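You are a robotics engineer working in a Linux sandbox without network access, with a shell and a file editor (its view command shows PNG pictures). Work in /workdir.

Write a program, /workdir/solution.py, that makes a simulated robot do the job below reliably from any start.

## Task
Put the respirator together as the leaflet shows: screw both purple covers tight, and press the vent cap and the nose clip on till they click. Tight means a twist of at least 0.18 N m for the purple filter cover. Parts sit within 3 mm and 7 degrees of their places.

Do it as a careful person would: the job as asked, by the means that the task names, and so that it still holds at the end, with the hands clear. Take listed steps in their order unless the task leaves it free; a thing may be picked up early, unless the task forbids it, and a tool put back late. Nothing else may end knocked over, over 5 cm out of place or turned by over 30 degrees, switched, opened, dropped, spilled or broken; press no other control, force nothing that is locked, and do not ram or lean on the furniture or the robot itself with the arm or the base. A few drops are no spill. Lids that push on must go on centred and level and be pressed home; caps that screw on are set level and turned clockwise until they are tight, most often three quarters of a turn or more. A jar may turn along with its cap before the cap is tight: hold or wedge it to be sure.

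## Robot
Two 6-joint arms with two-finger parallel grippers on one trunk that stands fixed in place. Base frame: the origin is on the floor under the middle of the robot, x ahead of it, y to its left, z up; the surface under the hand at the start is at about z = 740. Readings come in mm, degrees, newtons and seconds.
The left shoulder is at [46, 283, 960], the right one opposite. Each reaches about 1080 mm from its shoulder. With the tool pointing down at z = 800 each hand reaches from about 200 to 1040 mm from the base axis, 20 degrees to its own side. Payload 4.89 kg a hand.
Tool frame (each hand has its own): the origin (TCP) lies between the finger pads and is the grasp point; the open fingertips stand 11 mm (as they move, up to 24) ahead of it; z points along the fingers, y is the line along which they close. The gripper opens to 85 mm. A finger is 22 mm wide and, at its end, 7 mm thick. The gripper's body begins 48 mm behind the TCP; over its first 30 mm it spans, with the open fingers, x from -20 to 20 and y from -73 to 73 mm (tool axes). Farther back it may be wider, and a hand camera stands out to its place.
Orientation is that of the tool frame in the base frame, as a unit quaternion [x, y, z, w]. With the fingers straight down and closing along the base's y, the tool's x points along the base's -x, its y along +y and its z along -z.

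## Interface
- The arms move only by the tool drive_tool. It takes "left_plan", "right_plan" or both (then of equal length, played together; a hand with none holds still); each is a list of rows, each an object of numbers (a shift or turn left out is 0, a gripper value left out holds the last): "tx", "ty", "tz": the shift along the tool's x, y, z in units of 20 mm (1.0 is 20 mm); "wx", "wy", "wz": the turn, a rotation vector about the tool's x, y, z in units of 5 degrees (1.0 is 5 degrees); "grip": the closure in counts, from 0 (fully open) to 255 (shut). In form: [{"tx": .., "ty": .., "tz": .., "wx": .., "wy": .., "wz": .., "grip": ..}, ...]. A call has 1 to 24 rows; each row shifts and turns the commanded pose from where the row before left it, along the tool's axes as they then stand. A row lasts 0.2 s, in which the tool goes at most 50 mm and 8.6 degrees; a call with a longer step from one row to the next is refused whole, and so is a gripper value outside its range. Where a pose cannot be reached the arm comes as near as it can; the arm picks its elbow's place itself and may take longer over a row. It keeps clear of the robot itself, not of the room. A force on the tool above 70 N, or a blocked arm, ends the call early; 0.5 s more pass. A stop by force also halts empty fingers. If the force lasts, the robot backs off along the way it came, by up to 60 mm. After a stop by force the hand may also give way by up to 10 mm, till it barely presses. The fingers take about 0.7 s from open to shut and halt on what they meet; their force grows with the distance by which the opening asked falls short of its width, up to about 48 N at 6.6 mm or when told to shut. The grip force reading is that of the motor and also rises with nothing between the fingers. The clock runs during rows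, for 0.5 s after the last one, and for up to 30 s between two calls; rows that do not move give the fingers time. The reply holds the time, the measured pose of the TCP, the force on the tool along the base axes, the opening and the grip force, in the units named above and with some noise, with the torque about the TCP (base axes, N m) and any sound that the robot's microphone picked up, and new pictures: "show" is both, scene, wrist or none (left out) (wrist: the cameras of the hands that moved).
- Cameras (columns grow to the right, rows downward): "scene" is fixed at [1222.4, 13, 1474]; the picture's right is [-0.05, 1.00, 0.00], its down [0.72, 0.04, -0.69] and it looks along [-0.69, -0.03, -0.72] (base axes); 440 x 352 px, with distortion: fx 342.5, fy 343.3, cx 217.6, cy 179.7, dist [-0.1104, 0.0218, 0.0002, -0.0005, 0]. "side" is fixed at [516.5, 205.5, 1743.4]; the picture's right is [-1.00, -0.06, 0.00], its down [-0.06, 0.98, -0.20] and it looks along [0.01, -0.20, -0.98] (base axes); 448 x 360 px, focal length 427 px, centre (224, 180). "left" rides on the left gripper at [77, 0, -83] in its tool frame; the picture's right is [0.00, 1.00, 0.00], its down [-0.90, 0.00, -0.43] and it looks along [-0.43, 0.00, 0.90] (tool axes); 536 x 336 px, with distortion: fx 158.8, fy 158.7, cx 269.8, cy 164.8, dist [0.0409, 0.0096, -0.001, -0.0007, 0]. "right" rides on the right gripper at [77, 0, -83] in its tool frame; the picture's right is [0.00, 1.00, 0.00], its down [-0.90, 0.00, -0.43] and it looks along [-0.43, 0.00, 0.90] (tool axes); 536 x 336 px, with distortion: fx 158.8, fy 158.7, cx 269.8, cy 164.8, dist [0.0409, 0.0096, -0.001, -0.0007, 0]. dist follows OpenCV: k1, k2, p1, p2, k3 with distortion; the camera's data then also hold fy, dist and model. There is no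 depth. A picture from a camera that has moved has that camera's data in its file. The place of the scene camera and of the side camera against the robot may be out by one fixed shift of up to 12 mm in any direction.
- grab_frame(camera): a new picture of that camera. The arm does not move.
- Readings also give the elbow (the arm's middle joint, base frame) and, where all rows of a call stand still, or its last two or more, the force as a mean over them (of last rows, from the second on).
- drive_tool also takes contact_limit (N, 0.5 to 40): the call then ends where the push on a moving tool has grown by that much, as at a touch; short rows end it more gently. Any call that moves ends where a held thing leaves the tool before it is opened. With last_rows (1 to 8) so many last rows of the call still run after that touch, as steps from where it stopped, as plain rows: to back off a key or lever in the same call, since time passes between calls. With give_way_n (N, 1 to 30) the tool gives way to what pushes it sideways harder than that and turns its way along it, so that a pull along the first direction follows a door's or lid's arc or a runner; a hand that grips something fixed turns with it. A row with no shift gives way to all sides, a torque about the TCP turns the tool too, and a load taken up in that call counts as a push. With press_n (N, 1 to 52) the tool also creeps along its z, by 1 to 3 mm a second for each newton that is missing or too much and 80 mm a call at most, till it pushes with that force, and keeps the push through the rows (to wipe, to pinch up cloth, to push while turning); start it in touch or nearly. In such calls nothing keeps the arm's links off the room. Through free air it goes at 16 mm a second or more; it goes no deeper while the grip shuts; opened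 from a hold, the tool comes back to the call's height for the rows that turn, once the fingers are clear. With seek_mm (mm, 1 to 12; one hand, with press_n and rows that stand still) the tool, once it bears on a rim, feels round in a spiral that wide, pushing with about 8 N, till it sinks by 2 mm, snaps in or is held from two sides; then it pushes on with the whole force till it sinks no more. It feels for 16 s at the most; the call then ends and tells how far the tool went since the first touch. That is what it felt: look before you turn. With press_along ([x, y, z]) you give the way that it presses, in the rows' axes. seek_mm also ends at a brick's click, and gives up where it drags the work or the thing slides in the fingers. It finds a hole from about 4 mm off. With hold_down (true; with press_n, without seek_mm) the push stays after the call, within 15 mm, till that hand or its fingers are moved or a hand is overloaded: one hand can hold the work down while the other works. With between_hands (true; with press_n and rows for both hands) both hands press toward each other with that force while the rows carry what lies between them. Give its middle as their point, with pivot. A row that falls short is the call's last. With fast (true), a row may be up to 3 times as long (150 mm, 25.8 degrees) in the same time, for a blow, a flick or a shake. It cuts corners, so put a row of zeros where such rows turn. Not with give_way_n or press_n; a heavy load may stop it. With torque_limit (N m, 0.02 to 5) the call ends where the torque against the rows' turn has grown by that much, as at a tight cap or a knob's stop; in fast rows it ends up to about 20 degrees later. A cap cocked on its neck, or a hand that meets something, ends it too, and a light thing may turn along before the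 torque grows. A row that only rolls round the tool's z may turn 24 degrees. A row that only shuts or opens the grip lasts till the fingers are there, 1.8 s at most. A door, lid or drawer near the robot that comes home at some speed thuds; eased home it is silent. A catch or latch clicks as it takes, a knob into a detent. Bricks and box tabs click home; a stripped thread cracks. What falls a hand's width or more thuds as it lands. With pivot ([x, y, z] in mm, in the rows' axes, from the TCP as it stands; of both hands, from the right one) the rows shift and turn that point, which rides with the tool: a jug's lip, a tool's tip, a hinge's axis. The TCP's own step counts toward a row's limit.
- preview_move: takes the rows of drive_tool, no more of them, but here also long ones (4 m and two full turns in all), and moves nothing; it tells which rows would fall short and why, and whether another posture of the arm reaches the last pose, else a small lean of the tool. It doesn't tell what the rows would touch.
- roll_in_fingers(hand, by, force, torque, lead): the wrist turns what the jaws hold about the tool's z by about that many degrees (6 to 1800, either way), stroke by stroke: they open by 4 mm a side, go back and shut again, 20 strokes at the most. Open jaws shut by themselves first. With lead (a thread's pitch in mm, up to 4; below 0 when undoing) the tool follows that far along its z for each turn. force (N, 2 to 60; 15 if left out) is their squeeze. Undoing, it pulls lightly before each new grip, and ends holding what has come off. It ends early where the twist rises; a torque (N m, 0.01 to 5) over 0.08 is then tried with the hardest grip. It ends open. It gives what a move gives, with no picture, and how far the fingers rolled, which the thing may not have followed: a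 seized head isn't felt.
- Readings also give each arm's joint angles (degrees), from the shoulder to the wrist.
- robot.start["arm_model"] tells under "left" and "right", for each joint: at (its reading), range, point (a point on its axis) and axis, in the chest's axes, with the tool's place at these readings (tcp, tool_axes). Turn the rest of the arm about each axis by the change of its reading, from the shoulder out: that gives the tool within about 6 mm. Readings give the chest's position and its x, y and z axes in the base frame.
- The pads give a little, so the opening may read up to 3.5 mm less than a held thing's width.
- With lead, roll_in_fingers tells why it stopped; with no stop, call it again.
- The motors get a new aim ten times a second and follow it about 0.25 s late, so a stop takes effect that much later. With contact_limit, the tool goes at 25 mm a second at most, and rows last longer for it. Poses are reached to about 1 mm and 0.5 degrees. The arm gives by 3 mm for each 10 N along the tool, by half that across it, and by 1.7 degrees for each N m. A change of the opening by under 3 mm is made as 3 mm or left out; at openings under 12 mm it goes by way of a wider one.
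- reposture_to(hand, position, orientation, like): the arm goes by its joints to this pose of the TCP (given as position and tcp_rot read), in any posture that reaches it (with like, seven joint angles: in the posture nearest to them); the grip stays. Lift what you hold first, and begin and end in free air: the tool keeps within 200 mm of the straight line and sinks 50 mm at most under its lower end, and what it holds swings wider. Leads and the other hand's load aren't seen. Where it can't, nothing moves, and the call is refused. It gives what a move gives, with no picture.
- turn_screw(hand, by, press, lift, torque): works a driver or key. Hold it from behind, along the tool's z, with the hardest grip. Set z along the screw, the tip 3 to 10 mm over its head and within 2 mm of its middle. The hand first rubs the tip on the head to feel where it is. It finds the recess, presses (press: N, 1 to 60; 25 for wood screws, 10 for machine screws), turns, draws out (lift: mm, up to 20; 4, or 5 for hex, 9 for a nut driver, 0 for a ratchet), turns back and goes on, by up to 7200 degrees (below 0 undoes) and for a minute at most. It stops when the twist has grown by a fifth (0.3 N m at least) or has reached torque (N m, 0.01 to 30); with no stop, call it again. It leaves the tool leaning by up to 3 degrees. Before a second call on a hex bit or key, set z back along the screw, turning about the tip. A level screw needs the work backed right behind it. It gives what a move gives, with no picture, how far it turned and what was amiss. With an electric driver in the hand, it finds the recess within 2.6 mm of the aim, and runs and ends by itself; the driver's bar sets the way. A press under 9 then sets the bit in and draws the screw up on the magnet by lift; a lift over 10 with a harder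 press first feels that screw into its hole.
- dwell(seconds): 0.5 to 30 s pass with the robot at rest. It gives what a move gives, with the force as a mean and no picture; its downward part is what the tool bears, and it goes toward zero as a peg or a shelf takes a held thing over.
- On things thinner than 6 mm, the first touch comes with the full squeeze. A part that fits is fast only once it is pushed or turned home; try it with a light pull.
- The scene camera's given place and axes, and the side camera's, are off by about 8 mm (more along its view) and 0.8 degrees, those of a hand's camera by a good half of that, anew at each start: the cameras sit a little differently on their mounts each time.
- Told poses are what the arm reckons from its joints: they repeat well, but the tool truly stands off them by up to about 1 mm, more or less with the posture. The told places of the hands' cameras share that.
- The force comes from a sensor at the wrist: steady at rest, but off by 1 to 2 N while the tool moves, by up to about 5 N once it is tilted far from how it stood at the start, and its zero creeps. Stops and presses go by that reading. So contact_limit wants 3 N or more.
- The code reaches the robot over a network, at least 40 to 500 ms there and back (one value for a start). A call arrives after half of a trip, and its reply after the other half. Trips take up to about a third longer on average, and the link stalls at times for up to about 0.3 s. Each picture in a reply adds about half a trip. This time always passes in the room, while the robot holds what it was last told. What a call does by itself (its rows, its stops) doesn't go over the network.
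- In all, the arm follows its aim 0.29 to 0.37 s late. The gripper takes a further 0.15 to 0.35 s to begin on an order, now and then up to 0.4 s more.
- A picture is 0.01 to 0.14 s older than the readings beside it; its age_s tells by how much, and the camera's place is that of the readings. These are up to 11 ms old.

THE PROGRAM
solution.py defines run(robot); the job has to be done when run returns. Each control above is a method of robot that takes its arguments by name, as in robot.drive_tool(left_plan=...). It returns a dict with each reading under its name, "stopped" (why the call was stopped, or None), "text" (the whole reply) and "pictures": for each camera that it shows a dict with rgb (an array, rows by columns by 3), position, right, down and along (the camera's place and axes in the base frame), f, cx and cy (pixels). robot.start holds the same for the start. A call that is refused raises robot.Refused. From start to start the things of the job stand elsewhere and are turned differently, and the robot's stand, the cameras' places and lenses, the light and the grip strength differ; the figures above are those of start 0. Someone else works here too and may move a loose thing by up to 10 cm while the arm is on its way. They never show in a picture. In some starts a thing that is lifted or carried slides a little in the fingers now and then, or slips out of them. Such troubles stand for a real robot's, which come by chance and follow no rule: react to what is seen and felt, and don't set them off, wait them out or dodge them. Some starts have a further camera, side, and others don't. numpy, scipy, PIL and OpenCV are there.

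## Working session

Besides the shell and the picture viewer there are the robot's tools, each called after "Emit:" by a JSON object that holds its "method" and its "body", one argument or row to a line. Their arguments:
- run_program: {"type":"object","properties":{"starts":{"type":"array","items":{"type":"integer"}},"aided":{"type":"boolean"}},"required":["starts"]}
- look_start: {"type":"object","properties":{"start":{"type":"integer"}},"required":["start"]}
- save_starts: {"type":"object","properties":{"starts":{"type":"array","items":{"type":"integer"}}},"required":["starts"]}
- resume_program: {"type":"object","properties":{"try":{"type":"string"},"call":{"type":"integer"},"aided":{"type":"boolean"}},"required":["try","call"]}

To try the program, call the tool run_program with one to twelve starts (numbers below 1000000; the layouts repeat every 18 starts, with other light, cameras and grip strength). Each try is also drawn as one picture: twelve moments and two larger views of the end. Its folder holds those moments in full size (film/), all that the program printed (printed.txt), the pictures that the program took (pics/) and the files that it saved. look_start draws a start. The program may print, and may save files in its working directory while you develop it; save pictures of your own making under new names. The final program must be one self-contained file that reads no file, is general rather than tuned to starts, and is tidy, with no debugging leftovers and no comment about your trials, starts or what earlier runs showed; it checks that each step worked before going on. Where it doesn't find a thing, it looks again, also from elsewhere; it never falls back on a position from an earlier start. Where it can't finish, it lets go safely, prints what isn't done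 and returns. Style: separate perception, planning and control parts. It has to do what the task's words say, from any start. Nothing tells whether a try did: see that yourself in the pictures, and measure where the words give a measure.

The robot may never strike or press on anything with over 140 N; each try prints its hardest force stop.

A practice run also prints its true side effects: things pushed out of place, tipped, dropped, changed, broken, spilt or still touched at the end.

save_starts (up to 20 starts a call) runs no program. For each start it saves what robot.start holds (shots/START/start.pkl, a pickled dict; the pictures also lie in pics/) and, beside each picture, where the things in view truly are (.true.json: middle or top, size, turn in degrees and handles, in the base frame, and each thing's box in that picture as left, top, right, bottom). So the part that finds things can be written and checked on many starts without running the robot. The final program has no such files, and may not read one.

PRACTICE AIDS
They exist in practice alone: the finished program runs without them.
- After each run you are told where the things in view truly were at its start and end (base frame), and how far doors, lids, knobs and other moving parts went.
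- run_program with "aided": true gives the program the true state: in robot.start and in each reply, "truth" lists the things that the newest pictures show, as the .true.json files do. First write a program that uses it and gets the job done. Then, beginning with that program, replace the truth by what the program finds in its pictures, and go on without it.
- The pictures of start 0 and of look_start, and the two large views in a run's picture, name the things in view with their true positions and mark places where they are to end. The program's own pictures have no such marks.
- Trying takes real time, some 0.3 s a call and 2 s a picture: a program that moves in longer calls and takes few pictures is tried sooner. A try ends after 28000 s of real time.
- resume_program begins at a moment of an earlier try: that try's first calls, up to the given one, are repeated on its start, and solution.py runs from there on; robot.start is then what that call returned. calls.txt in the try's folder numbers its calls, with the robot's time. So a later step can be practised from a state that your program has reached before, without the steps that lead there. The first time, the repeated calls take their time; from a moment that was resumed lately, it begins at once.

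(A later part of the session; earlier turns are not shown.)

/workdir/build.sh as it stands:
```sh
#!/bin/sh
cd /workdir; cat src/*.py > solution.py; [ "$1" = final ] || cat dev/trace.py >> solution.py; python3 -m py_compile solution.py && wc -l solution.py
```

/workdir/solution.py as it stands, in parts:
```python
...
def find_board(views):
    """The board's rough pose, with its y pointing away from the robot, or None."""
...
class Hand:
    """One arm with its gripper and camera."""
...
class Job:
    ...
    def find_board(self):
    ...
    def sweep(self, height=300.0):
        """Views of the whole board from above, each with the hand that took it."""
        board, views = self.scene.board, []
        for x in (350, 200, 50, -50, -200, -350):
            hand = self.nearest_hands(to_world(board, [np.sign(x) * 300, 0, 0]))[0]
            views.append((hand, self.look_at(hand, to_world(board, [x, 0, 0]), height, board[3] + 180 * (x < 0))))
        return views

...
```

Emit:
{"method": "run_program", "body": {
  "starts": [5001,5002,5003,5004,5005,5006,5007,5008,5009,5010,5011,5012]
}}

```text
start 5001: the program ran to its end; ended at 894 s after 559 calls; force stops 0; side effects: none; picture: runs/051_start5001/film.png
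truly, at the start (base frame, mm): respirator mask middle [681.0, -73.0, 789.0], turned -135.0 degrees; blue valve disc middle [909.0, 161.0, 754.0], turned -72.0 degrees; blue valve disc middle [708.0, 235.0, 754.0], turned -19.0 degrees; blue valve disc middle [409.0, -100.0, 754.0], turned 36.0 degrees; orange sealing ring middle [684.0, 136.0, 759.0], turned -135.0 degrees; grey filter cartridge middle [795.0, 37.0, 762.0], turned -24.0 degrees; white filter disc middle [780.0, 175.0, 759.0], turned -135.0 degrees; orange sealing ring middle [472.0, -76.0, 759.0], turned -135.0 degrees; grey filter cartridge middle [502.0, 17.0, 762.0], turned 150.0 degrees; white filter disc middle [433.0, -172.0, 759.0], turned -135.0 degrees; purple filter cover middle [799.0, 266.0, 769.0], turned -48.0 degrees; purple filter cover middle [559.0, -245.0, 769.0], turned 53.0 degrees; silver vent cap middle [827.0, -37.0, 759.0], turned -49.0 degrees; yellow nose clip middle [600.0, 88.0, 755.0], turned 114.0 degrees; leaflet middle [869.0, -230.0, 873.0], turned -132.0 degrees; teal project board middle [646.0, -37.0, 748.0], turned -135.0 degrees
truly, at the end (base frame, mm): respirator mask middle [680.0, -73.0, 789.0], turned -135.0 degrees; blue valve disc middle [643.0, -35.0, 824.0], turned -73.0 degrees; blue valve disc middle [712.0, -40.0, 822.0], turned -16.0 degrees; blue valve disc middle [647.0, -105.0, 822.0], turned 40.0 degrees; orange sealing ring middle [649.0, -105.0, 819.0], turned -137.0 degrees; grey filter cartridge middle [647.0, -106.0, 835.0], turned -19.0 degrees; white filter disc middle [647.0, -105.0, 848.0], turned -143.0 degrees; orange sealing ring middle [713.0, -40.0, 819.0], turned -129.0 degrees; grey filter cartridge middle [713.0, -40.0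, 835.0], turned 144.0 degrees; white filter disc middle [713.0, -39.0, 848.0], turned -130.0 degrees; purple filter cover middle [712.0, -40.0, 843.0], turned -65.0 degrees; purple filter cover middle [647.0, -105.0, 843.0], turned 47.0 degrees; silver vent cap middle [643.0, -36.0, 824.0], turned -49.0 degrees; yellow nose clip middle [712.0, -105.0, 817.0], turned 45.0 degrees

start 5002: the program ran to its end; ended at 941 s after 605 calls; force stops 0; side effects: none; picture: runs/051_start5002/film.png
truly, at the start (base frame, mm): respirator mask middle [716.0, -108.0, 789.0], turned -135.0 degrees; blue valve disc middle [696.0, 48.0, 754.0], turned -135.0 degrees; blue valve disc middle [534.0, -227.0, 754.0], turned -47.0 degrees; blue valve disc middle [631.0, -13.0, 754.0], turned -65.0 degrees; orange sealing ring middle [720.0, 100.0, 759.0], turned -135.0 degrees; grey filter cartridge middle [791.0, 30.0, 762.0], turned -135.0 degrees; white filter disc middle [815.0, 139.0, 759.0], turned -135.0 degrees; orange sealing ring middle [508.0, -112.0, 759.0], turned -135.0 degrees; grey filter cartridge middle [572.0, -299.0, 762.0], turned 47.0 degrees; white filter disc middle [469.0, -207.0, 759.0], turned -135.0 degrees; purple filter cover middle [984.0, 52.0, 769.0], turned -90.0 degrees; purple filter cover middle [394.0, -151.0, 769.0], turned 50.0 degrees; silver vent cap middle [594.0, -157.0, 759.0], turned 6.0 degrees; yellow nose clip middle [617.0, -237.0, 755.0], turned 168.0 degrees; teal project board middle [681.0, -73.0, 748.0], turned -135.0 degrees; leaflet middle [932.0, -259.0, 873.0], turned -130.0 degrees
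truly, at the end (base frame, mm): respirator mask middle [714.0, -109.0, 789.0], turned -136.0 degrees; blue valve disc middle [747.0, -77.0, 822.0], turned -102.0 degrees; blue valve disc middle [678.0, -71.0, 824.0], turned -53.0 degrees; blue valve disc middle [681.0, -140.0, 822.0], turned -78.0 degrees; orange sealing ring middle [680.0, -141.0, 819.0], turned -124.0 degrees; grey filter cartridge middle [681.0, -141.0, 835.0], turned -127.0 degrees; white filter disc middle [682.0, -141.0, 848.0], turned -130.0 degrees; orange sealing ring middle [747.0, -76.0, 819.0], turned -132.0 degrees; grey filter cartridge middle [748.0, -76.0, 835.0], turned 50.0 degrees; white filter disc middle [747.0, -77.0, 848.0], turned -132.0 degrees; purple filter cover middle [681.0, -140.0, 843.0], turned -137.0 degrees; purple filter cover middle [747.0, -77.0, 843.0], turned 35.0 degrees; silver vent cap middle [678.0, -71.0, 824.0], turned 5.0 degrees; yellow nose clip middle [746.0, -142.0, 817.0], turned -136.0 degrees

start 5003: the program ran to its end; ended at 929 s after 581 calls; force stops 0; side effects: none; picture: runs/051_start5003/film.png
truly, at the start (base frame, mm): respirator mask middle [752.0, -2.0, 789.0], turned -135.0 degrees; blue valve disc middle [649.0, 127.0, 754.0], turned 143.0 degrees; blue valve disc middle [576.0, -168.0, 754.0], turned -60.0 degrees; blue valve disc middle [502.0, -184.0, 754.0], turned 103.0 degrees; orange sealing ring middle [755.0, 206.0, 759.0], turned -135.0 degrees; grey filter cartridge middle [875.0, 342.0, 762.0], turned -163.0 degrees; white filter disc middle [851.0, 245.0, 759.0], turned -135.0 degrees; orange sealing ring middle [543.0, -6.0, 759.0], turned -135.0 degrees; grey filter cartridge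 middle [629.0, -120.0, 762.0], turned -158.0 degrees; white filter disc middle [504.0, -101.0, 759.0], turned -135.0 degrees; purple filter cover middle [945.0, 112.0, 769.0], turned -158.0 degrees; purple filter cover middle [548.0, -252.0, 769.0], turned -46.0 degrees; silver vent cap middle [840.0, 123.0, 759.0], turned -68.0 degrees; yellow nose clip middle [436.0, -127.0, 755.0], turned -90.0 degrees; teal project board middle [716.0, 33.0, 748.0], turned -135.0 degrees
truly, at the end (base frame, mm): respirator mask middle [750.0, -3.0, 789.0], turned -136.0 degrees; blue valve disc middle [783.0, 30.0, 822.0], turned -66.0 degrees; blue valve disc middle [714.0, 35.0, 824.0], turned 108.0 degrees; orange sealing ring middle [718.0, -36.0, 819.0], turned -132.0 degrees; grey filter cartridge middle [784.0, 29.0, 835.0], turned -169.0 degrees; white filter disc middle [718.0, -35.0, 848.0], turned -143.0 degrees; orange sealing ring middle [783.0, 29.0, 819.0], turned -140.0 degrees; grey filter cartridge middle [718.0, -35.0, 835.0], turned -154.0 degrees; white filter disc middle [783.0, 30.0, 848.0], turned -130.0 degrees; purple filter cover middle [717.0, -35.0, 843.0], turned -172.0 degrees; purple filter cover middle [783.0, 30.0, 843.0], turned -54.0 degrees; silver vent cap middle [714.0, 35.0, 824.0], turned -67.0 degrees; yellow nose clip middle [782.0, -36.0, 817.0], turned -136.0 degrees

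start 5004: the program ran to its end; ended at 18 s after 5 calls; force stops 3, the hardest at 100 N; side effects: none; picture: runs/051_start5004/film.png
truly, at the start (base frame, mm): respirator mask middle [643.0, -133.0, 789.0], turned 138.0 degrees; blue valve disc middle [897.0, 109.0, 754.0], turned 109.0 degrees; blue valve disc middle [504.0, 35.0, 754.0], turned 28.0 degrees; blue valve disc middle [712.0, -4.0, 754.0], turned -107.0 degrees; orange sealing ring middle [649.0, 100.0, 759.0], turned -135.0 degrees; grey filter cartridge middle [806.0, 201.0, 762.0], turned -36.0 degrees; white filter disc middle [745.0, 139.0, 759.0], turned -135.0 degrees; orange sealing ring middle [437.0, -112.0, 759.0], turned -135.0 degrees; grey filter cartridge middle [340.0, -170.0, 762.0], turned 132.0 degrees; white filter disc middle [398.0, -207.0, 759.0], turned -135.0 degrees; purple filter cover middle [813.0, 6.0, 769.0], turned 67.0 degrees; purple filter cover middle [489.0, -278.0, 769.0], turned -147.0 degrees; silver vent cap middle [773.0, -73.0, 759.0], turned 140.0 degrees; yellow nose clip middle [426.0, -339.0, 755.0], turned 155.0 degrees; leaflet middle [770.0, -317.0, 873.0], turned -133.0 degrees; teal project board middle [610.0, -73.0, 748.0], turned -135.0 degrees
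truly, at the end (base frame, mm): respirator mask middle [643.0, -133.0, 789.0], turned 138.0 degrees; blue valve disc middle [897.0, 109.0, 754.0], turned 109.0 degrees; blue valve disc middle [504.0, 35.0, 754.0], turned 28.0 degrees; blue valve disc middle [712.0, -4.0, 754.0], turned -107.0 degrees; orange sealing ring middle [649.0, 100.0, 759.0], turned -135.0 degrees; grey filter cartridge middle [806.0, 201.0, 762.0], turned -36.0 degrees; white filter disc middle [745.0, 139.0, 759.0], turned -135.0 degrees; orange sealing ring middle [437.0, -112.0, 759.0], turned -135.0 degrees; grey filter cartridge middle [340.0, -170.0, 762.0], turned 132.0 degrees; white filter disc middle [398.0, -207.0, 759.0], turned -135.0 degrees; purple filter cover middle [813.0, 6.0, 769.0], turned 67.0 degrees; purple filter cover middle [489.0, -278.0, 769.0], turned -147.0 degrees; silver vent cap middle [773.0, -73.0, 759.0], turned 140.0 degrees; yellow nose clip middle [426.0, -339.0, 755.0], turned 155.0 degrees
Stopped: the hand met something on its way. Not done: valve disc (first cup), valve disc (second cup), valve disc (vent), sealing ring (first cup), sealing ring (second cup), nose clip (nose), vent cap (vent), filter cartridge (first cup), filter cartridge (second cup), filter disc (first cup), filter disc (second cup), filter cover (first cup), filter cover (second cup).

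start 5005: the program ran to its end; ended at 1189 s after 638 calls; force stops 0; side effects: none; picture: runs/051_start5005/film.png
truly, at the start (base frame, mm): respirator mask middle [783.0, -42.0, 789.0], turned -115.0 degrees; blue valve disc middle [895.0, 31.0, 754.0], turned -107.0 degrees; blue valve disc middle [454.0, -58.0, 751.0], turned 72.0 degrees; blue valve disc middle [438.0, -153.0, 754.0], turned -154.0 degrees; orange sealing ring middle [755.0, 136.0, 759.0], turned -135.0 degrees; grey filter cartridge middle [639.0, -165.0, 762.0], turned -119.0 degrees; white filter disc middle [851.0, 175.0, 759.0], turned -135.0 degrees; orange sealing ring middle [543.0, -76.0, 759.0], turned -135.0 degrees; grey filter cartridge middle [710.0, -229.0, 762.0], turned 120.0 degrees; white filter disc middle [504.0, -172.0, 759.0], turned -135.0 degrees; purple filter cover middle [890.0, 259.0, 769.0], turned 175.0 degrees; purple filter cover middle [550.0, -320.0, 769.0], turned 10.0 degrees; silver vent cap middle [1018.0, 54.0, 759.0], turned -17.0 degrees; yellow nose clip middle [651.0, 47.0, 755.0], turned -62.0 degrees; leaflet middle [906.0, -268.0, 873.0], turned -134.0 degrees; teal project board middle [716.0, -37.0, 748.0], turned -135.0 degrees
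truly, at the end (base frame, mm): respirator mask middle [783.0, -42.0, 789.0], turned -115.0 degrees; blue valve disc middle [763.0, -83.0, 822.0], turned -105.0 degrees; blue valve disc middle [802.0, 0.0, 822.0], turned 73.0 degrees; blue valve disc middle [736.0, -19.0, 824.0], turned -155.0 degrees; orange sealing ring middle [764.0, -84.0, 819.0], turned -96.0 degrees; grey filter cartridge middle [764.0, -83.0, 835.0], turned -124.0 degrees; white filter disc middle [763.0, -84.0, 848.0], turned -99.0 degrees; orange sealing ring middle [803.0, 1.0, 819.0], turned -143.0 degrees; grey filter cartridge middle [803.0, 0.0, 835.0], turned 115.0 degrees; white filter disc middle [802.0, 0.0, 848.0], turned -143.0 degrees; purple filter cover middle [763.0, -83.0, 843.0], turned 165.0 degrees; purple filter cover middle [802.0, 0.0, 843.0], turned -10.0 degrees; silver vent cap middle [736.0, -20.0, 824.0], turned -33.0 degrees; yellow nose clip middle [824.0, -62.0, 817.0], turned -115.0 degrees

start 5006: the program ran to its end; ended at 1136 s after 630 calls; force stops 1, the hardest at 70 N; side effects: none; picture: runs/051_start5006/film.png
truly, at the start (base frame, mm): respirator mask middle [716.0, -37.0, 789.0], turned -135.0 degrees; blue valve disc middle [875.0, 40.0, 754.0], turned -134.0 degrees; blue valve disc middle [824.0, 3.0, 754.0], turned -4.0 degrees; blue valve disc middle [558.0, -271.0, 754.0], turned -50.0 degrees; orange sealing ring middle [720.0, 171.0, 759.0], turned -135.0 degrees; grey filter cartridge middle [614.0, 153.0, 762.0], turned 62.0 degrees; white filter disc middle [815.0, 210.0, 759.0], turned -135.0 degrees; orange sealing ring middle [508.0, -41.0, 759.0], turned -135.0 degrees; grey filter cartridge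 middle [658.0, -166.0, 762.0], turned 152.0 degrees; white filter disc middle [469.0, -136.0, 759.0], turned -135.0 degrees; purple filter cover middle [784.0, 101.0, 769.0], turned 62.0 degrees; purple filter cover middle [419.0, -209.0, 769.0], turned -119.0 degrees; silver vent cap middle [985.0, 148.0, 759.0], turned 62.0 degrees; yellow nose clip middle [491.0, 37.0, 755.0], turned 59.0 degrees; teal project board middle [681.0, -2.0, 748.0], turned -135.0 degrees; leaflet middle [960.0, -142.0, 873.0], turned -141.0 degrees
truly, at the end (base frame, mm): respirator mask middle [715.0, -37.0, 789.0], turned -135.0 degrees; blue valve disc middle [748.0, -5.0, 822.0], turned -134.0 degrees; blue valve disc middle [683.0, -70.0, 822.0], turned -5.0 degrees; blue valve disc middle [679.0, -1.0, 824.0], turned -54.0 degrees; orange sealing ring middle [684.0, -70.0, 819.0], turned -140.0 degrees; grey filter cartridge middle [749.0, -4.0, 835.0], turned 66.0 degrees; white filter disc middle [683.0, -68.0, 848.0], turned -143.0 degrees; orange sealing ring middle [748.0, -6.0, 819.0], turned -128.0 degrees; grey filter cartridge middle [684.0, -69.0, 835.0], turned 157.0 degrees; white filter disc middle [748.0, -4.0, 848.0], turned -142.0 degrees; purple filter cover middle [683.0, -70.0, 843.0], turned 47.0 degrees; purple filter cover middle [748.0, -5.0, 843.0], turned -136.0 degrees; silver vent cap middle [679.0, 0.0, 824.0], turned 30.0 degrees; yellow nose clip middle [748.0, -70.0, 817.0], turned 45.0 degrees

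start 5007: the program ran to its end; ended at 906 s after 564 calls; force stops 0; side effects: none; picture: runs/051_start5007/film.png
truly, at the start (base frame, mm): respirator mask middle [681.0, -2.0, 789.0], turned -135.0 degrees; blue valve disc middle [602.0, 202.0, 754.0], turned 89.0 degrees; blue valve disc middle [709.0, 303.0, 754.0], turned -68.0 degrees; blue valve disc middle [774.0, 153.0, 754.0], turned -158.0 degrees; orange sealing ring middle [684.0, 206.0, 759.0], turned -135.0 degrees; grey filter cartridge middle [905.0, 102.0, 762.0], turned 41.0 degrees; white filter disc middle [780.0, 245.0, 759.0], turned -135.0 degrees; orange sealing ring middle [472.0, -6.0, 759.0], turned -135.0 degrees; grey filter cartridge middle [616.0, -156.0, 762.0], turned 8.0 degrees; white filter disc middle [433.0, -101.0, 759.0], turned -135.0 degrees; purple filter cover middle [886.0, 237.0, 769.0], turned 104.0 degrees; purple filter cover middle [469.0, -219.0, 769.0], turned -54.0 degrees; silver vent cap middle [790.0, 336.0, 759.0], turned -93.0 degrees; yellow nose clip middle [378.0, -121.0, 755.0], turned -23.0 degrees; teal project board middle [646.0, 33.0, 748.0], turned -135.0 degrees; leaflet middle [908.0, -134.0, 873.0], turned -127.0 degrees
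truly, at the end (base frame, mm): respirator mask middle [681.0, -1.0, 789.0], turned -134.0 degrees; blue valve disc middle [649.0, -34.0, 822.0], turned 82.0 degrees; blue valve disc middle [643.0, 35.0, 824.0], turned -65.0 degrees; blue valve disc middle [713.0, 33.0, 822.0], turned -159.0 degrees; orange sealing ring middle [649.0, -35.0, 819.0], turned -137.0 degrees; grey filter cartridge middle [713.0, 32.0, 835.0], turned 47.0 degrees; white filter disc middle [650.0, -34.0, 848.0], turned -129.0 degrees; orange sealing ring middle [713.0, 32.0, 819.0], turned -132.0 degrees; grey filter cartridge middle [650.0, -34.0, 835.0], turned 14.0 degrees; white filter disc middle [713.0, 32.0, 848.0], turned -128.0 degrees; purple filter cover middle [649.0, -34.0, 843.0], turned 90.0 degrees; purple filter cover middle [713.0, 32.0, 843.0], turned -62.0 degrees; silver vent cap middle [643.0, 35.0, 824.0], turned -86.0 degrees; yellow nose clip middle [714.0, -33.0, 817.0], turned 46.0 degrees

start 5008: the program ran to its end; ended at 924 s after 567 calls; force stops 0; side effects: none; picture: runs/051_start5008/film.png
truly, at the start (base frame, mm): respirator mask middle [681.0, -73.0, 789.0], turned -135.0 degrees; blue valve disc middle [595.0, 59.0, 754.0], turned 44.0 degrees; blue valve disc middle [821.0, -22.0, 754.0], turned 53.0 degrees; blue valve disc middle [433.0, -275.0, 754.0], turned -126.0 degrees; orange sealing ring middle [684.0, 136.0, 759.0], turned -135.0 degrees; grey filter cartridge middle [704.0, 227.0, 762.0], turned -108.0 degrees; white filter disc middle [780.0, 175.0, 759.0], turned -135.0 degrees; orange sealing ring middle [472.0, -76.0, 759.0], turned -135.0 degrees; grey filter cartridge middle [354.0, -124.0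, 762.0], turned -121.0 degrees; white filter disc middle [433.0, -172.0, 759.0], turned -135.0 degrees; purple filter cover middle [551.0, -21.0, 769.0], turned 130.0 degrees; purple filter cover middle [554.0, -162.0, 769.0], turned -17.0 degrees; silver vent cap middle [928.0, 63.0, 759.0], turned -166.0 degrees; yellow nose clip middle [557.0, -322.0, 755.0], turned -52.0 degrees; leaflet middle [898.0, -209.0, 873.0], turned -138.0 degrees; teal project board middle [646.0, -37.0, 748.0], turned -135.0 degrees
truly, at the end (base frame, mm): respirator mask middle [679.0, -73.0, 789.0], turned -137.0 degrees; blue valve disc middle [646.0, -105.0, 822.0], turned 47.0 degrees; blue valve disc middle [712.0, -42.0, 822.0], turned 52.0 degrees; blue valve disc middle [643.0, -36.0, 824.0], turned -127.0 degrees; orange sealing ring middle [712.0, -43.0, 819.0], turned -141.0 degrees; grey filter cartridge middle [646.0, -105.0, 835.0], turned -105.0 degrees; white filter disc middle [646.0, -104.0, 848.0], turned -144.0 degrees; orange sealing ring middle [645.0, -106.0, 819.0], turned -136.0 degrees; grey filter cartridge middle [713.0, -42.0, 835.0], turned -117.0 degrees; white filter disc middle [712.0, -42.0, 848.0], turned -144.0 degrees; purple filter cover middle [646.0, -105.0, 843.0], turned 121.0 degrees; purple filter cover middle [712.0, -42.0, 843.0], turned -28.0 degrees; silver vent cap middle [643.0, -36.0, 824.0], turned 178.0 degrees; yellow nose clip middle [711.0, -107.0, 817.0], turned -137.0 degrees

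start 5009: the program ran to its end; ended at 1046 s after 612 calls; force stops 0; side effects: none; picture: runs/051_start5009/film.png
truly, at the start (base frame, mm): respirator mask middle [746.0, -33.0, 789.0], turned 130.0 degrees; blue valve disc middle [617.0, 88.0, 754.0], turned -154.0 degrees; blue valve disc middle [744.0, 276.0, 754.0], turned -118.0 degrees; blue valve disc middle [559.0, -101.0, 754.0], turned 151.0 degrees; orange sealing ring middle [720.0, 171.0, 759.0], turned -135.0 degrees; grey filter cartridge middle [791.0, 100.0, 762.0], turned -135.0 degrees; white filter disc middle [815.0, 210.0, 759.0], turned -135.0 degrees; orange sealing ring middle [508.0, -41.0, 759.0], turned -135.0 degrees; grey filter cartridge middle [617.0, -156.0, 762.0], turned -172.0 degrees; white filter disc middle [469.0, -136.0, 759.0], turned -135.0 degrees; purple filter cover middle [932.0, 105.0, 769.0], turned -31.0 degrees; purple filter cover middle [531.0, -295.0, 769.0], turned 29.0 degrees; silver vent cap middle [667.0, 213.0, 759.0], turned -176.0 degrees; yellow nose clip middle [592.0, -228.0, 755.0], turned 164.0 degrees; teal project board middle [681.0, -2.0, 748.0], turned -135.0 degrees
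truly, at the end (base frame, mm): respirator mask middle [746.0, -32.0, 789.0], turned 130.0 degrees; blue valve disc middle [775.0, -66.0, 822.0], turned -152.0 degrees; blue valve disc middle [785.0, 2.0, 824.0], turned -123.0 degrees; blue valve disc middle [716.0, 3.0, 822.0], turned 160.0 degrees; orange sealing ring middle [716.0, 2.0, 819.0], turned -143.0 degrees; grey filter cartridge middle [716.0, 3.0, 835.0], turned -135.0 degrees; white filter disc middle [716.0, 3.0, 848.0], turned -134.0 degrees; orange sealing ring middle [775.0, -68.0, 819.0], turned -128.0 degrees; grey filter cartridge middle [776.0, -67.0, 835.0], turned -173.0 degrees; white filter disc middle [776.0, -66.0, 848.0], turned -132.0 degrees; purple filter cover middle [716.0, 3.0, 843.0], turned -61.0 degrees; purple filter cover middle [775.0, -67.0, 843.0], turned 13.0 degrees; silver vent cap middle [785.0, 2.0, 824.0], turned -171.0 degrees; yellow nose clip middle [711.0, -62.0, 817.0], turned 130.0 degrees

start 5010: the program ran to its end; ended at 987 s after 591 calls; force stops 0; side effects: none; picture: runs/051_start5010/film.png
truly, at the start (base frame, mm): respirator mask middle [725.0, -64.0, 789.0], turned 50.0 degrees; blue valve disc middle [831.0, 306.0, 754.0], turned -111.0 degrees; blue valve disc middle [542.0, 16.0, 754.0], turned 120.0 degrees; blue valve disc middle [651.0, 109.0, 754.0], turned 66.0 degrees; orange sealing ring middle [720.0, 171.0, 759.0], turned -135.0 degrees; grey filter cartridge middle [901.0, 221.0, 762.0], turned 39.0 degrees; white filter disc middle [815.0, 210.0, 759.0], turned -135.0 degrees; orange sealing ring middle [508.0, -41.0, 759.0], turned -135.0 degrees; grey filter cartridge middle [832.0, 72.0, 762.0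], turned 172.0 degrees; white filter disc middle [469.0, -136.0, 759.0], turned -135.0 degrees; purple filter cover middle [972.0, 90.0, 769.0], turned 164.0 degrees; purple filter cover middle [507.0, -264.0, 769.0], turned -153.0 degrees; silver vent cap middle [766.0, 255.0, 759.0], turned 26.0 degrees; yellow nose clip middle [404.0, -184.0, 755.0], turned 130.0 degrees; leaflet middle [894.0, -234.0, 873.0], turned -132.0 degrees; teal project board middle [681.0, -2.0, 748.0], turned -135.0 degrees
truly, at the end (base frame, mm): respirator mask middle [722.0, -65.0, 789.0], turned 51.0 degrees; blue valve disc middle [763.0, -98.0, 824.0], turned -119.0 degrees; blue valve disc middle [751.0, -29.0, 822.0], turned 119.0 degrees; blue valve disc middle [693.0, -100.0, 822.0], turned 61.0 degrees; orange sealing ring middle [751.0, -30.0, 819.0], turned -138.0 degrees; grey filter cartridge middle [694.0, -101.0, 835.0], turned 39.0 degrees; white filter disc middle [752.0, -30.0, 848.0], turned -136.0 degrees; orange sealing ring middle [694.0, -102.0, 819.0], turned -140.0 degrees; grey filter cartridge middle [752.0, -29.0, 835.0], turned 173.0 degrees; white filter disc middle [694.0, -101.0, 848.0], turned -138.0 degrees; purple filter cover middle [693.0, -101.0, 843.0], turned 131.0 degrees; purple filter cover middle [751.0, -29.0, 843.0], turned -167.0 degrees; silver vent cap middle [763.0, -98.0, 824.0], turned 22.0 degrees; yellow nose clip middle [687.0, -36.0, 817.0], turned 51.0 degrees

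start 5011: the program ran to its end; ended at 875 s after 553 calls; force stops 0; side effects: none; picture: runs/051_start5011/film.png
truly, at the start (base frame, mm): respirator mask middle [681.0, -2.0, 789.0], turned -135.0 degrees; blue valve disc middle [900.0, 237.0, 754.0], turned 41.0 degrees; blue valve disc middle [392.0, -28.0, 754.0], turned -59.0 degrees; blue valve disc middle [539.0, 98.0, 754.0], turned 49.0 degrees; orange sealing ring middle [684.0, 206.0, 759.0], turned -135.0 degrees; grey filter cartridge middle [748.0, 156.0, 762.0], turned 162.0 degrees; white filter disc middle [780.0, 245.0, 759.0], turned -135.0 degrees; orange sealing ring middle [472.0, -6.0, 759.0], turned -135.0 degrees; grey filter cartridge middle [472.0, -239.0, 762.0], turned -146.0 degrees; white filter disc middle [433.0, -101.0, 759.0], turned -135.0 degrees; purple filter cover middle [595.0, 128.0, 769.0], turned -142.0 degrees; purple filter cover middle [382.0, -165.0, 769.0], turned 49.0 degrees; silver vent cap middle [710.0, 296.0, 759.0], turned 133.0 degrees; yellow nose clip middle [598.0, -191.0, 755.0], turned -20.0 degrees; leaflet middle [853.0, -197.0, 873.0], turned -132.0 degrees; teal project board middle [646.0, 33.0, 748.0], turned -135.0 degrees
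truly, at the end (base frame, mm): respirator mask middle [681.0, -2.0, 789.0], turned -135.0 degrees; blue valve disc middle [714.0, 30.0, 822.0], turned 37.0 degrees; blue valve disc middle [645.0, 34.0, 824.0], turned -65.0 degrees; blue valve disc middle [649.0, -35.0, 822.0], turned 43.0 degrees; orange sealing ring middle [649.0, -35.0, 819.0], turned -129.0 degrees; grey filter cartridge middle [649.0, -35.0, 835.0], turned 167.0 degrees; white filter disc middle [649.0, -34.0, 848.0], turned -130.0 degrees; orange sealing ring middle [714.0, 29.0, 819.0], turned -132.0 degrees; grey filter cartridge middle [715.0, 30.0, 835.0], turned -142.0 degrees; white filter disc middle [714.0, 30.0, 848.0], turned -142.0 degrees; purple filter cover middle [649.0, -35.0, 843.0], turned -154.0 degrees; purple filter cover middle [714.0, 30.0, 843.0], turned 32.0 degrees; silver vent cap middle [645.0, 35.0, 824.0], turned 129.0 degrees; yellow nose clip middle [714.0, -35.0, 817.0], turned 45.0 degrees
truly, parts that move: brown kit box left front ear turns from 90 (shut) to 0 (open) degrees: -0 at the start, -0 to -0 on the way, -0 at the end

start 5012: the program ran to its end; ended at 1075 s after 567 calls; force stops 0; side effects: none; picture: runs/051_start5012/film.png
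truly, at the start (base frame, mm): respirator mask middle [710.0, -111.0, 789.0], turned -135.0 degrees; blue valve disc middle [713.0, 188.0, 754.0], turned 141.0 degrees; blue valve disc middle [493.0, -18.0, 752.0], turned -119.0 degrees; blue valve disc middle [400.0, -168.0, 754.0], turned 145.0 degrees; orange sealing ring middle [713.0, 97.0, 759.0], turned -135.0 degrees; grey filter cartridge middle [849.0, -63.0, 762.0], turned -46.0 degrees; white filter disc middle [809.0, 137.0, 759.0], turned -135.0 degrees; orange sealing ring middle [502.0, -115.0, 759.0], turned -135.0 degrees; grey filter cartridge middle [614.0, -256.0, 762.0], turned 28.0 degrees; white filter disc middle [463.0, -211.0, 759.0], turned -135.0 degrees; purple filter cover middle [769.0, 25.0, 769.0], turned 65.0 degrees; purple filter cover middle [383.0, -261.0, 769.0], turned -43.0 degrees; silver vent cap middle [658.0, 17.0, 759.0], turned 166.0 degrees; yellow nose clip middle [562.0, -56.0, 755.0], turned 43.0 degrees; teal project board middle [675.0, -76.0, 748.0], turned -135.0 degrees; leaflet middle [875.0, -320.0, 873.0], turned -130.0 degrees
truly, at the end (base frame, mm): respirator mask middle [709.0, -111.0, 789.0], turned -134.0 degrees; blue valve disc middle [677.0, -143.0, 822.0], turned -111.0 degrees; blue valve disc middle [673.0, -75.0, 824.0], turned 151.0 degrees; orange sealing ring middle [678.0, -145.0, 819.0], turned -119.0 degrees; grey filter cartridge middle [678.0, -144.0, 835.0], turned -46.0 degrees; white filter disc middle [677.0, -143.0, 848.0], turned -126.0 degrees; orange sealing ring middle [741.0, -79.0, 819.0], turned -135.0 degrees; grey filter cartridge middle [742.0, -78.0, 835.0], turned 28.0 degrees; white filter disc middle [742.0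, -78.0, 848.0], turned -142.0 degrees; purple filter cover middle [677.0, -144.0, 843.0], turned 59.0 degrees; purple filter cover middle [742.0, -78.0, 843.0], turned -50.0 degrees; silver vent cap middle [672.0, -75.0, 824.0], turned -164.0 degrees; yellow nose clip middle [742.0, -143.0, 817.0], turned 46.0 degrees
```

View /workdir/runs/051_start5004/film.png

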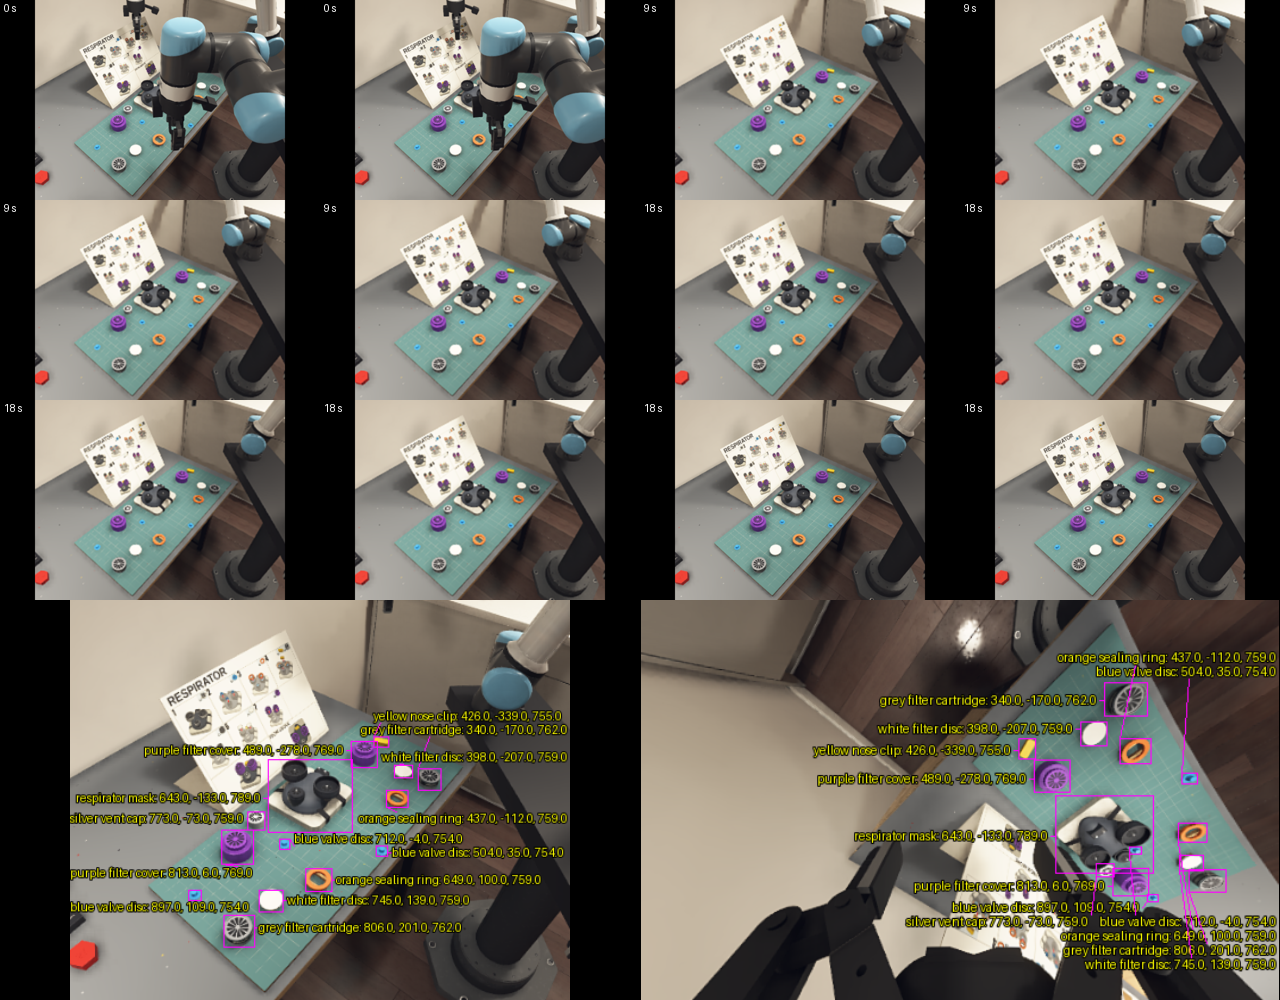

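```bash
cd /workdir && cat runs/051_start5004/calls.txt; ls runs/051_start5004/pics
```

```text
1 3.6 s drive_tool
2 8.7 s drive_tool
3 11.3 s drive_tool
4 13.5 s drive_tool
5 17.5 s drive_tool
000_left.json
000_left.png
000_right.json
000_right.png
000_scene.json
000_scene.png
000_side.json
000_side.png
```

```bash
cd /workdir && cat > dev/x_first.py <<'E'

def run(robot):
    job = Job(robot)
    take = Hand._take
    def _t(self, reply):
        print(self.side, reply['time'], reply['stopped'], reply[self.side + '_position'], reply[self.side + '_joint angles'], reply[self.side + '_elbow'], reply[self.side + '_ft_force'])
        if reply['stopped']:
            print(reply['text'][:600]); [robot.grab_frame(camera=c) for c in ('scene', 'side', 'right')]
        return take(self, reply)
    Hand._take = _t
    move = Hand.move
    def _m(self, *path, **k): print('move', self.side, self.aim, *path); return move(self, *path, **k)
    Hand.move = _m
    print(robot.start['right_joint angles'], robot.start['right_position'], job.hands[0].reach.base)
    try: job.find_board(); print(job.scene.board); job.sweep()
    except Failed as e: print(e)
E
./build.sh; cat dev/x_first.py >> solution.py
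```

```text
1540 solution.py
```

Emit:
{"method": "run_program", "body": {
  "starts": [5004],
  "aided": true
}}

```text
start 5004: the program ran to its end; ended at 10 s after 5 calls; force stops 1, the hardest at 99 N; side effects: none; picture: runs/052_start5004/film.png
truly, at the start (base frame, mm): respirator mask middle [643.0, -133.0, 789.0], turned 138.0 degrees; blue valve disc middle [897.0, 109.0, 754.0], turned 109.0 degrees; blue valve disc middle [504.0, 35.0, 754.0], turned 28.0 degrees; blue valve disc middle [712.0, -4.0, 754.0], turned -107.0 degrees; orange sealing ring middle [649.0, 100.0, 759.0], turned -135.0 degrees; grey filter cartridge middle [806.0, 201.0, 762.0], turned -36.0 degrees; white filter disc middle [745.0, 139.0, 759.0], turned -135.0 degrees; orange sealing ring middle [437.0, -112.0, 759.0], turned -135.0 degrees; grey filter cartridge middle [340.0, -170.0, 762.0], turned 132.0 degrees; white filter disc middle [398.0, -207.0, 759.0], turned -135.0 degrees; purple filter cover middle [813.0, 6.0, 769.0], turned 67.0 degrees; purple filter cover middle [489.0, -278.0, 769.0], turned -147.0 degrees; silver vent cap middle [773.0, -73.0, 759.0], turned 140.0 degrees; yellow nose clip middle [426.0, -339.0, 755.0], turned 155.0 degrees; leaflet middle [770.0, -317.0, 873.0], turned -133.0 degrees; teal project board middle [610.0, -73.0, 748.0], turned -135.0 degrees
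truly, at the end (base frame, mm): respirator mask middle [643.0, -133.0, 789.0], turned 138.0 degrees; blue valve disc middle [897.0, 109.0, 754.0], turned 109.0 degrees; blue valve disc middle [504.0, 35.0, 754.0], turned 28.0 degrees; blue valve disc middle [712.0, -4.0, 754.0], turned -107.0 degrees; orange sealing ring middle [649.0, 100.0, 759.0], turned -135.0 degrees; grey filter cartridge middle [806.0, 201.0, 762.0], turned -36.0 degrees; white filter disc middle [745.0, 139.0, 759.0], turned -135.0 degrees; orange sealing ring middle [437.0, -112.0, 759.0], turned -135.0 degrees; grey filter cartridge middle [340.0, -170.0, 762.0], turned 132.0 degrees; white filter disc middle [398.0, -207.0, 759.0], turned -135.0 degrees; purple filter cover middle [813.0, 6.0, 769.0], turned 67.0 degrees; purple filter cover middle [489.0, -278.0, 769.0], turned -147.0 degrees; silver vent cap middle [773.0, -73.0, 759.0], turned 140.0 degrees; yellow nose clip middle [426.0, -339.0, 755.0], turned 155.0 degrees
[-1.6, 22.8, 0.0, 81.0, 103.8, 90.0, -1.6] [708.7, -304.5, 1016.3] [  59.9 -420.   960.1]
[ 410.  -848.   749.   268.5    0.     0. ]
move left [ 632.6  255.8 1018.1  180.    -0.    -0. ] [ 632.6  255.8 1018.1  180.     0.     0. ] [ 419.9  480.  1080.   180.     0.     0. ] [ 419.9  480.  1080.   180.     0.     0. ]
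left 3.9 None [420.1, 480.0, 1079.6] [-31.1, -20.8, 0.0, 116.0, 95.2, 89.9, -31.1] [-66.1, 336.0, 1357.1] [-0.1, 0.0, 0.4]
move right [ 708.7 -304.5 1016.3  180.    -0.    -0. ] [ 708.7 -304.5 1016.3  180.     0.     0. ] [  402.6 -1131.4   966.    268.5     0.      0. ] [  402.6 -1131.4   966.    268.5     0.     -0. ]
right 9.1 stopped in row 21 (right hand): the force on the tool passed its limit at 99 N (the readings are from after the stop); the commanded pose is now the measured one [434.8, -1028.6, 974.7] [-69.4, 31.2, 0.0, 75.0, 107.5, 89.5, -151.4] [144.1, -623.0, 1323.9] [-2.1, 4.4, 2.0]
time: 9.1
left_position: [420.1, 480.3, 1079.5]
left_tcp_rot: [0.0, 1.0, -0.001, 0.0]
left_ft_force: [-0.3, 0.1, 0.3]
left_moment: [0.01, -0.03, 0.01]
left_gripper_width: 85.1
left_grip_force: 0.1
left_joint angles: [-31.0, -20.8, 0.0, 116.0, 95.2, 90.0, -31.0]
left_elbow: [-66.1, 336.0, 1357.1]
right_position: [434.8, -1028.6, 974.7]
right_tcp_rot: [-0.656, 0.755, -0.012, 0.0]
right_ft_force: [-2.1, 4.4, 2.0]
right_moment: [-0.25, -0.23, 0.25]
right_gripper_width: 85.1
right_grip_force: 0.1
right_joint angles: [-69.4, 31.2, 0.0, 75.0, 107.5, 89.5, -151.4]
right_elbow: [144.1, -623.0, 1323.9]

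the hand met something on its way
```

```bash
cd /workdir && ls && wc -l src/* && cat src/b_w_mask.py
```

```text
__pycache__
build.sh
dev
keep
mont.py
pics
runs
sheet.py
shots
solution.py
src
start0
t.py
tru.py
tru2.py
tru3.py
view
  162 src/a_geometry.py
  152 src/b_view.py
  102 src/b_w_mask.py
  128 src/b_x_parts.py
  123 src/b_y_scene.py
  216 src/c_planning.py
  175 src/d_control.py
  418 src/e_job.py
 1476 total

# ---- The board and the mask. Their poses, and those of loose parts, lie at their feet. ----

BOARD = (760.0, 330.0)
BOARD_HEIGHT = 9.0
PLATE = (150.0, 160.0, 20.5)                # the white plate that the mask is strapped to
PLATE_HEIGHT = 18.2
NEAR_PLATE = 45.0                           # within this distance the mask may hide a part or prop it up
PLATE_OUTLINE = rounded(*PLATE, PLATE_HEIGHT)
CUPS, VENT, NOSE = ((46.0, 0.0), (-46.0, 0.0)), (0.0, -52.0), (0.0, 46.0)
RIM = 80.0
MASK_BODY = ([(0, -12, 20, 58), (0, 20, 20, 40), (0, 45, 20, 27), (0, -4, 50, 42),        # level discs: x, y, z, radius
              (*NOSE, 45, 17), (*NOSE, 62, 15), (*VENT, 50, 19), (*VENT, 68, 17)]
             + [(*cup, z, 30) for cup in CUPS for z in (50, 65, RIM)])


def find_board(views):
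    """The board's rough pose, with its y pointing away from the robot, or None."""
    cell = 8.0
    points = grid(make_pose((650, 0), TABLE + BOARD_HEIGHT), 1500, 1700, cell)
    seen = [view.sees(points) for view in views]
    teal = sum(view.tint("teal", view.sample(view.project(points))) * part for view, part in zip(views, seen))
    teal = (teal / np.maximum(sum(seen), 1)).astype(np.float32)
    offsets = grid(np.zeros(6), 900, 900, cell)
    best, found = 0.2, None
    for yaw in np.arange(0, 180, 1.5):
        distance = box_distance(to_local(make_pose((0, 0), 0, yaw), offsets), *BOARD)
        score = mean_over(teal, distance < 0) - 0.3 * mean_over(teal, (distance > 0) & (distance < 30))
        if score.max() > best:
            best, place = score.max(), points.reshape(-1, 3)[score.argmax()]
            found = make_pose(place, place[2], yaw if bearing(yaw + 90) @ place[:2] > 0 else yaw + 180)
    return found


def match_mask(view, near, span, yaws, discs):
    """Searches a top view around a pose for the mask's light plate and dark body. Gives a score and the pose."""
    cell = 2.5
    points = grid(make_pose(near, near[2]), 2 * span + 260, 2 * span + 260, cell, PLATE_HEIGHT)
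    colours, seen = view.sample(view.project(points)), view.sees(points)
    teal = np.where(seen, view.tint("teal", colours), 0.5).astype(np.float32)
    light = (np.clip(view.brightness(colours), -0.8, 0.3) * seen).astype(np.float32)
    patch = grid(make_pose(near, near[2]), 260, 260, cell, PLATE_HEIGHT)
    best = (-np.inf, near)
    for yaw in yaws:
        pose = make_pose(near, near[2], yaw)
        eye, local = to_local(pose, view.eye), to_local(pose, patch)
        distance, body, bare_body = box_distance(local, *PLATE), hidden(eye, local, discs), hidden(eye, local, MASK_BODY)
        plate, around = (distance < 0) & ~body, (distance > 0) & (distance < 14) & ~body
        score = mean_over(teal, around) - mean_over(teal, plate) + mean_over(light, plate) - mean_over(light, bare_body)
        score[norm(points[..., :2] - near[:2]) > span] = -np.inf
        if score.max() > best[0]:
            best = score.max(), make_pose(points.reshape(-1, 3)[score.argmax()], near[2], yaw)
    return best


def plate_edges(view, mask, reach, discs):
    """The plate's edges that face away from the camera: there nothing but its top meets the board."""
    def judge(inner, outer):
        return np.minimum(2 * (view.tint("plain", inner) - view.tint("plain", outer)) - 0.3,
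                          (view.brightness(inner) - view.brightness(outer) + 0.25) / 0.15)

    (points, normals), eye = PLATE_OUTLINE, to_local(mask, view.eye)
    far_side = ((eye - points) * normals).sum(1) < -3
    usable = far_side & view.sees(to_world(mask, points)) & ~hidden(eye, points, discs, 1.5)
    return Edges(view, mask, points, normals, judge, reach, usable)


def fit_mask(view, mask, discs):
    pose, shares = fit_outline([view], mask, partial(plate_edges, discs=discs), [X, Y, YAW])
    return pose, shares[0]


def calibrate(views, mask, discs):
    """Finds how a hand's camera sits on its mount, and the mask's pose, from several views of the plate."""
    yaws = mask[3] + np.arange(-9, 10, 3)
    edges = [plate_edges(view, fit_mask(view, match_mask(view, mask, 35, yaws, discs)[1], discs)[0], 2.0, discs)
             for view in views]

    def placed(values):
        for view in views:
            view.set_mount(values[:6])
        return mask + [values[6], values[7], 0, values[8], 0, 0]

    def residuals(values):
        pose = placed(values)
        return np.concatenate([edge.misfit(pose) for edge in edges] + [0.05 * values[:6]])

    values = np.zeros(9)
    for scale in (3.0, 0.6, 0.3):
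        values = least_squares(residuals, values, loss="cauchy", f_scale=scale).x
        edges = [plate_edges(view, placed(values), 1.5 + scale / 2, discs) for view in views]
    return values[:6], placed(values), np.array([edge.share(placed(values)) for edge in edges])


def pin_contrast(view, mask):
    """How clearly the mask's two nose pins and its vent post stand out as light spots."""
    contrast = 0.0
    for spot in ((-9.0, NOSE[1], 67.0), (9.0, NOSE[1], 67.0), (*VENT, 75.0)):
        middle, around = (view.brightness(view.sample(view.project(to_world(mask, circle(radius, 0, 12)[0] + spot))))
                          for radius in (1.0, 6.0))
        contrast += np.clip(middle.mean() - np.median(around), -0.3, 0.3)
    return contrast
```

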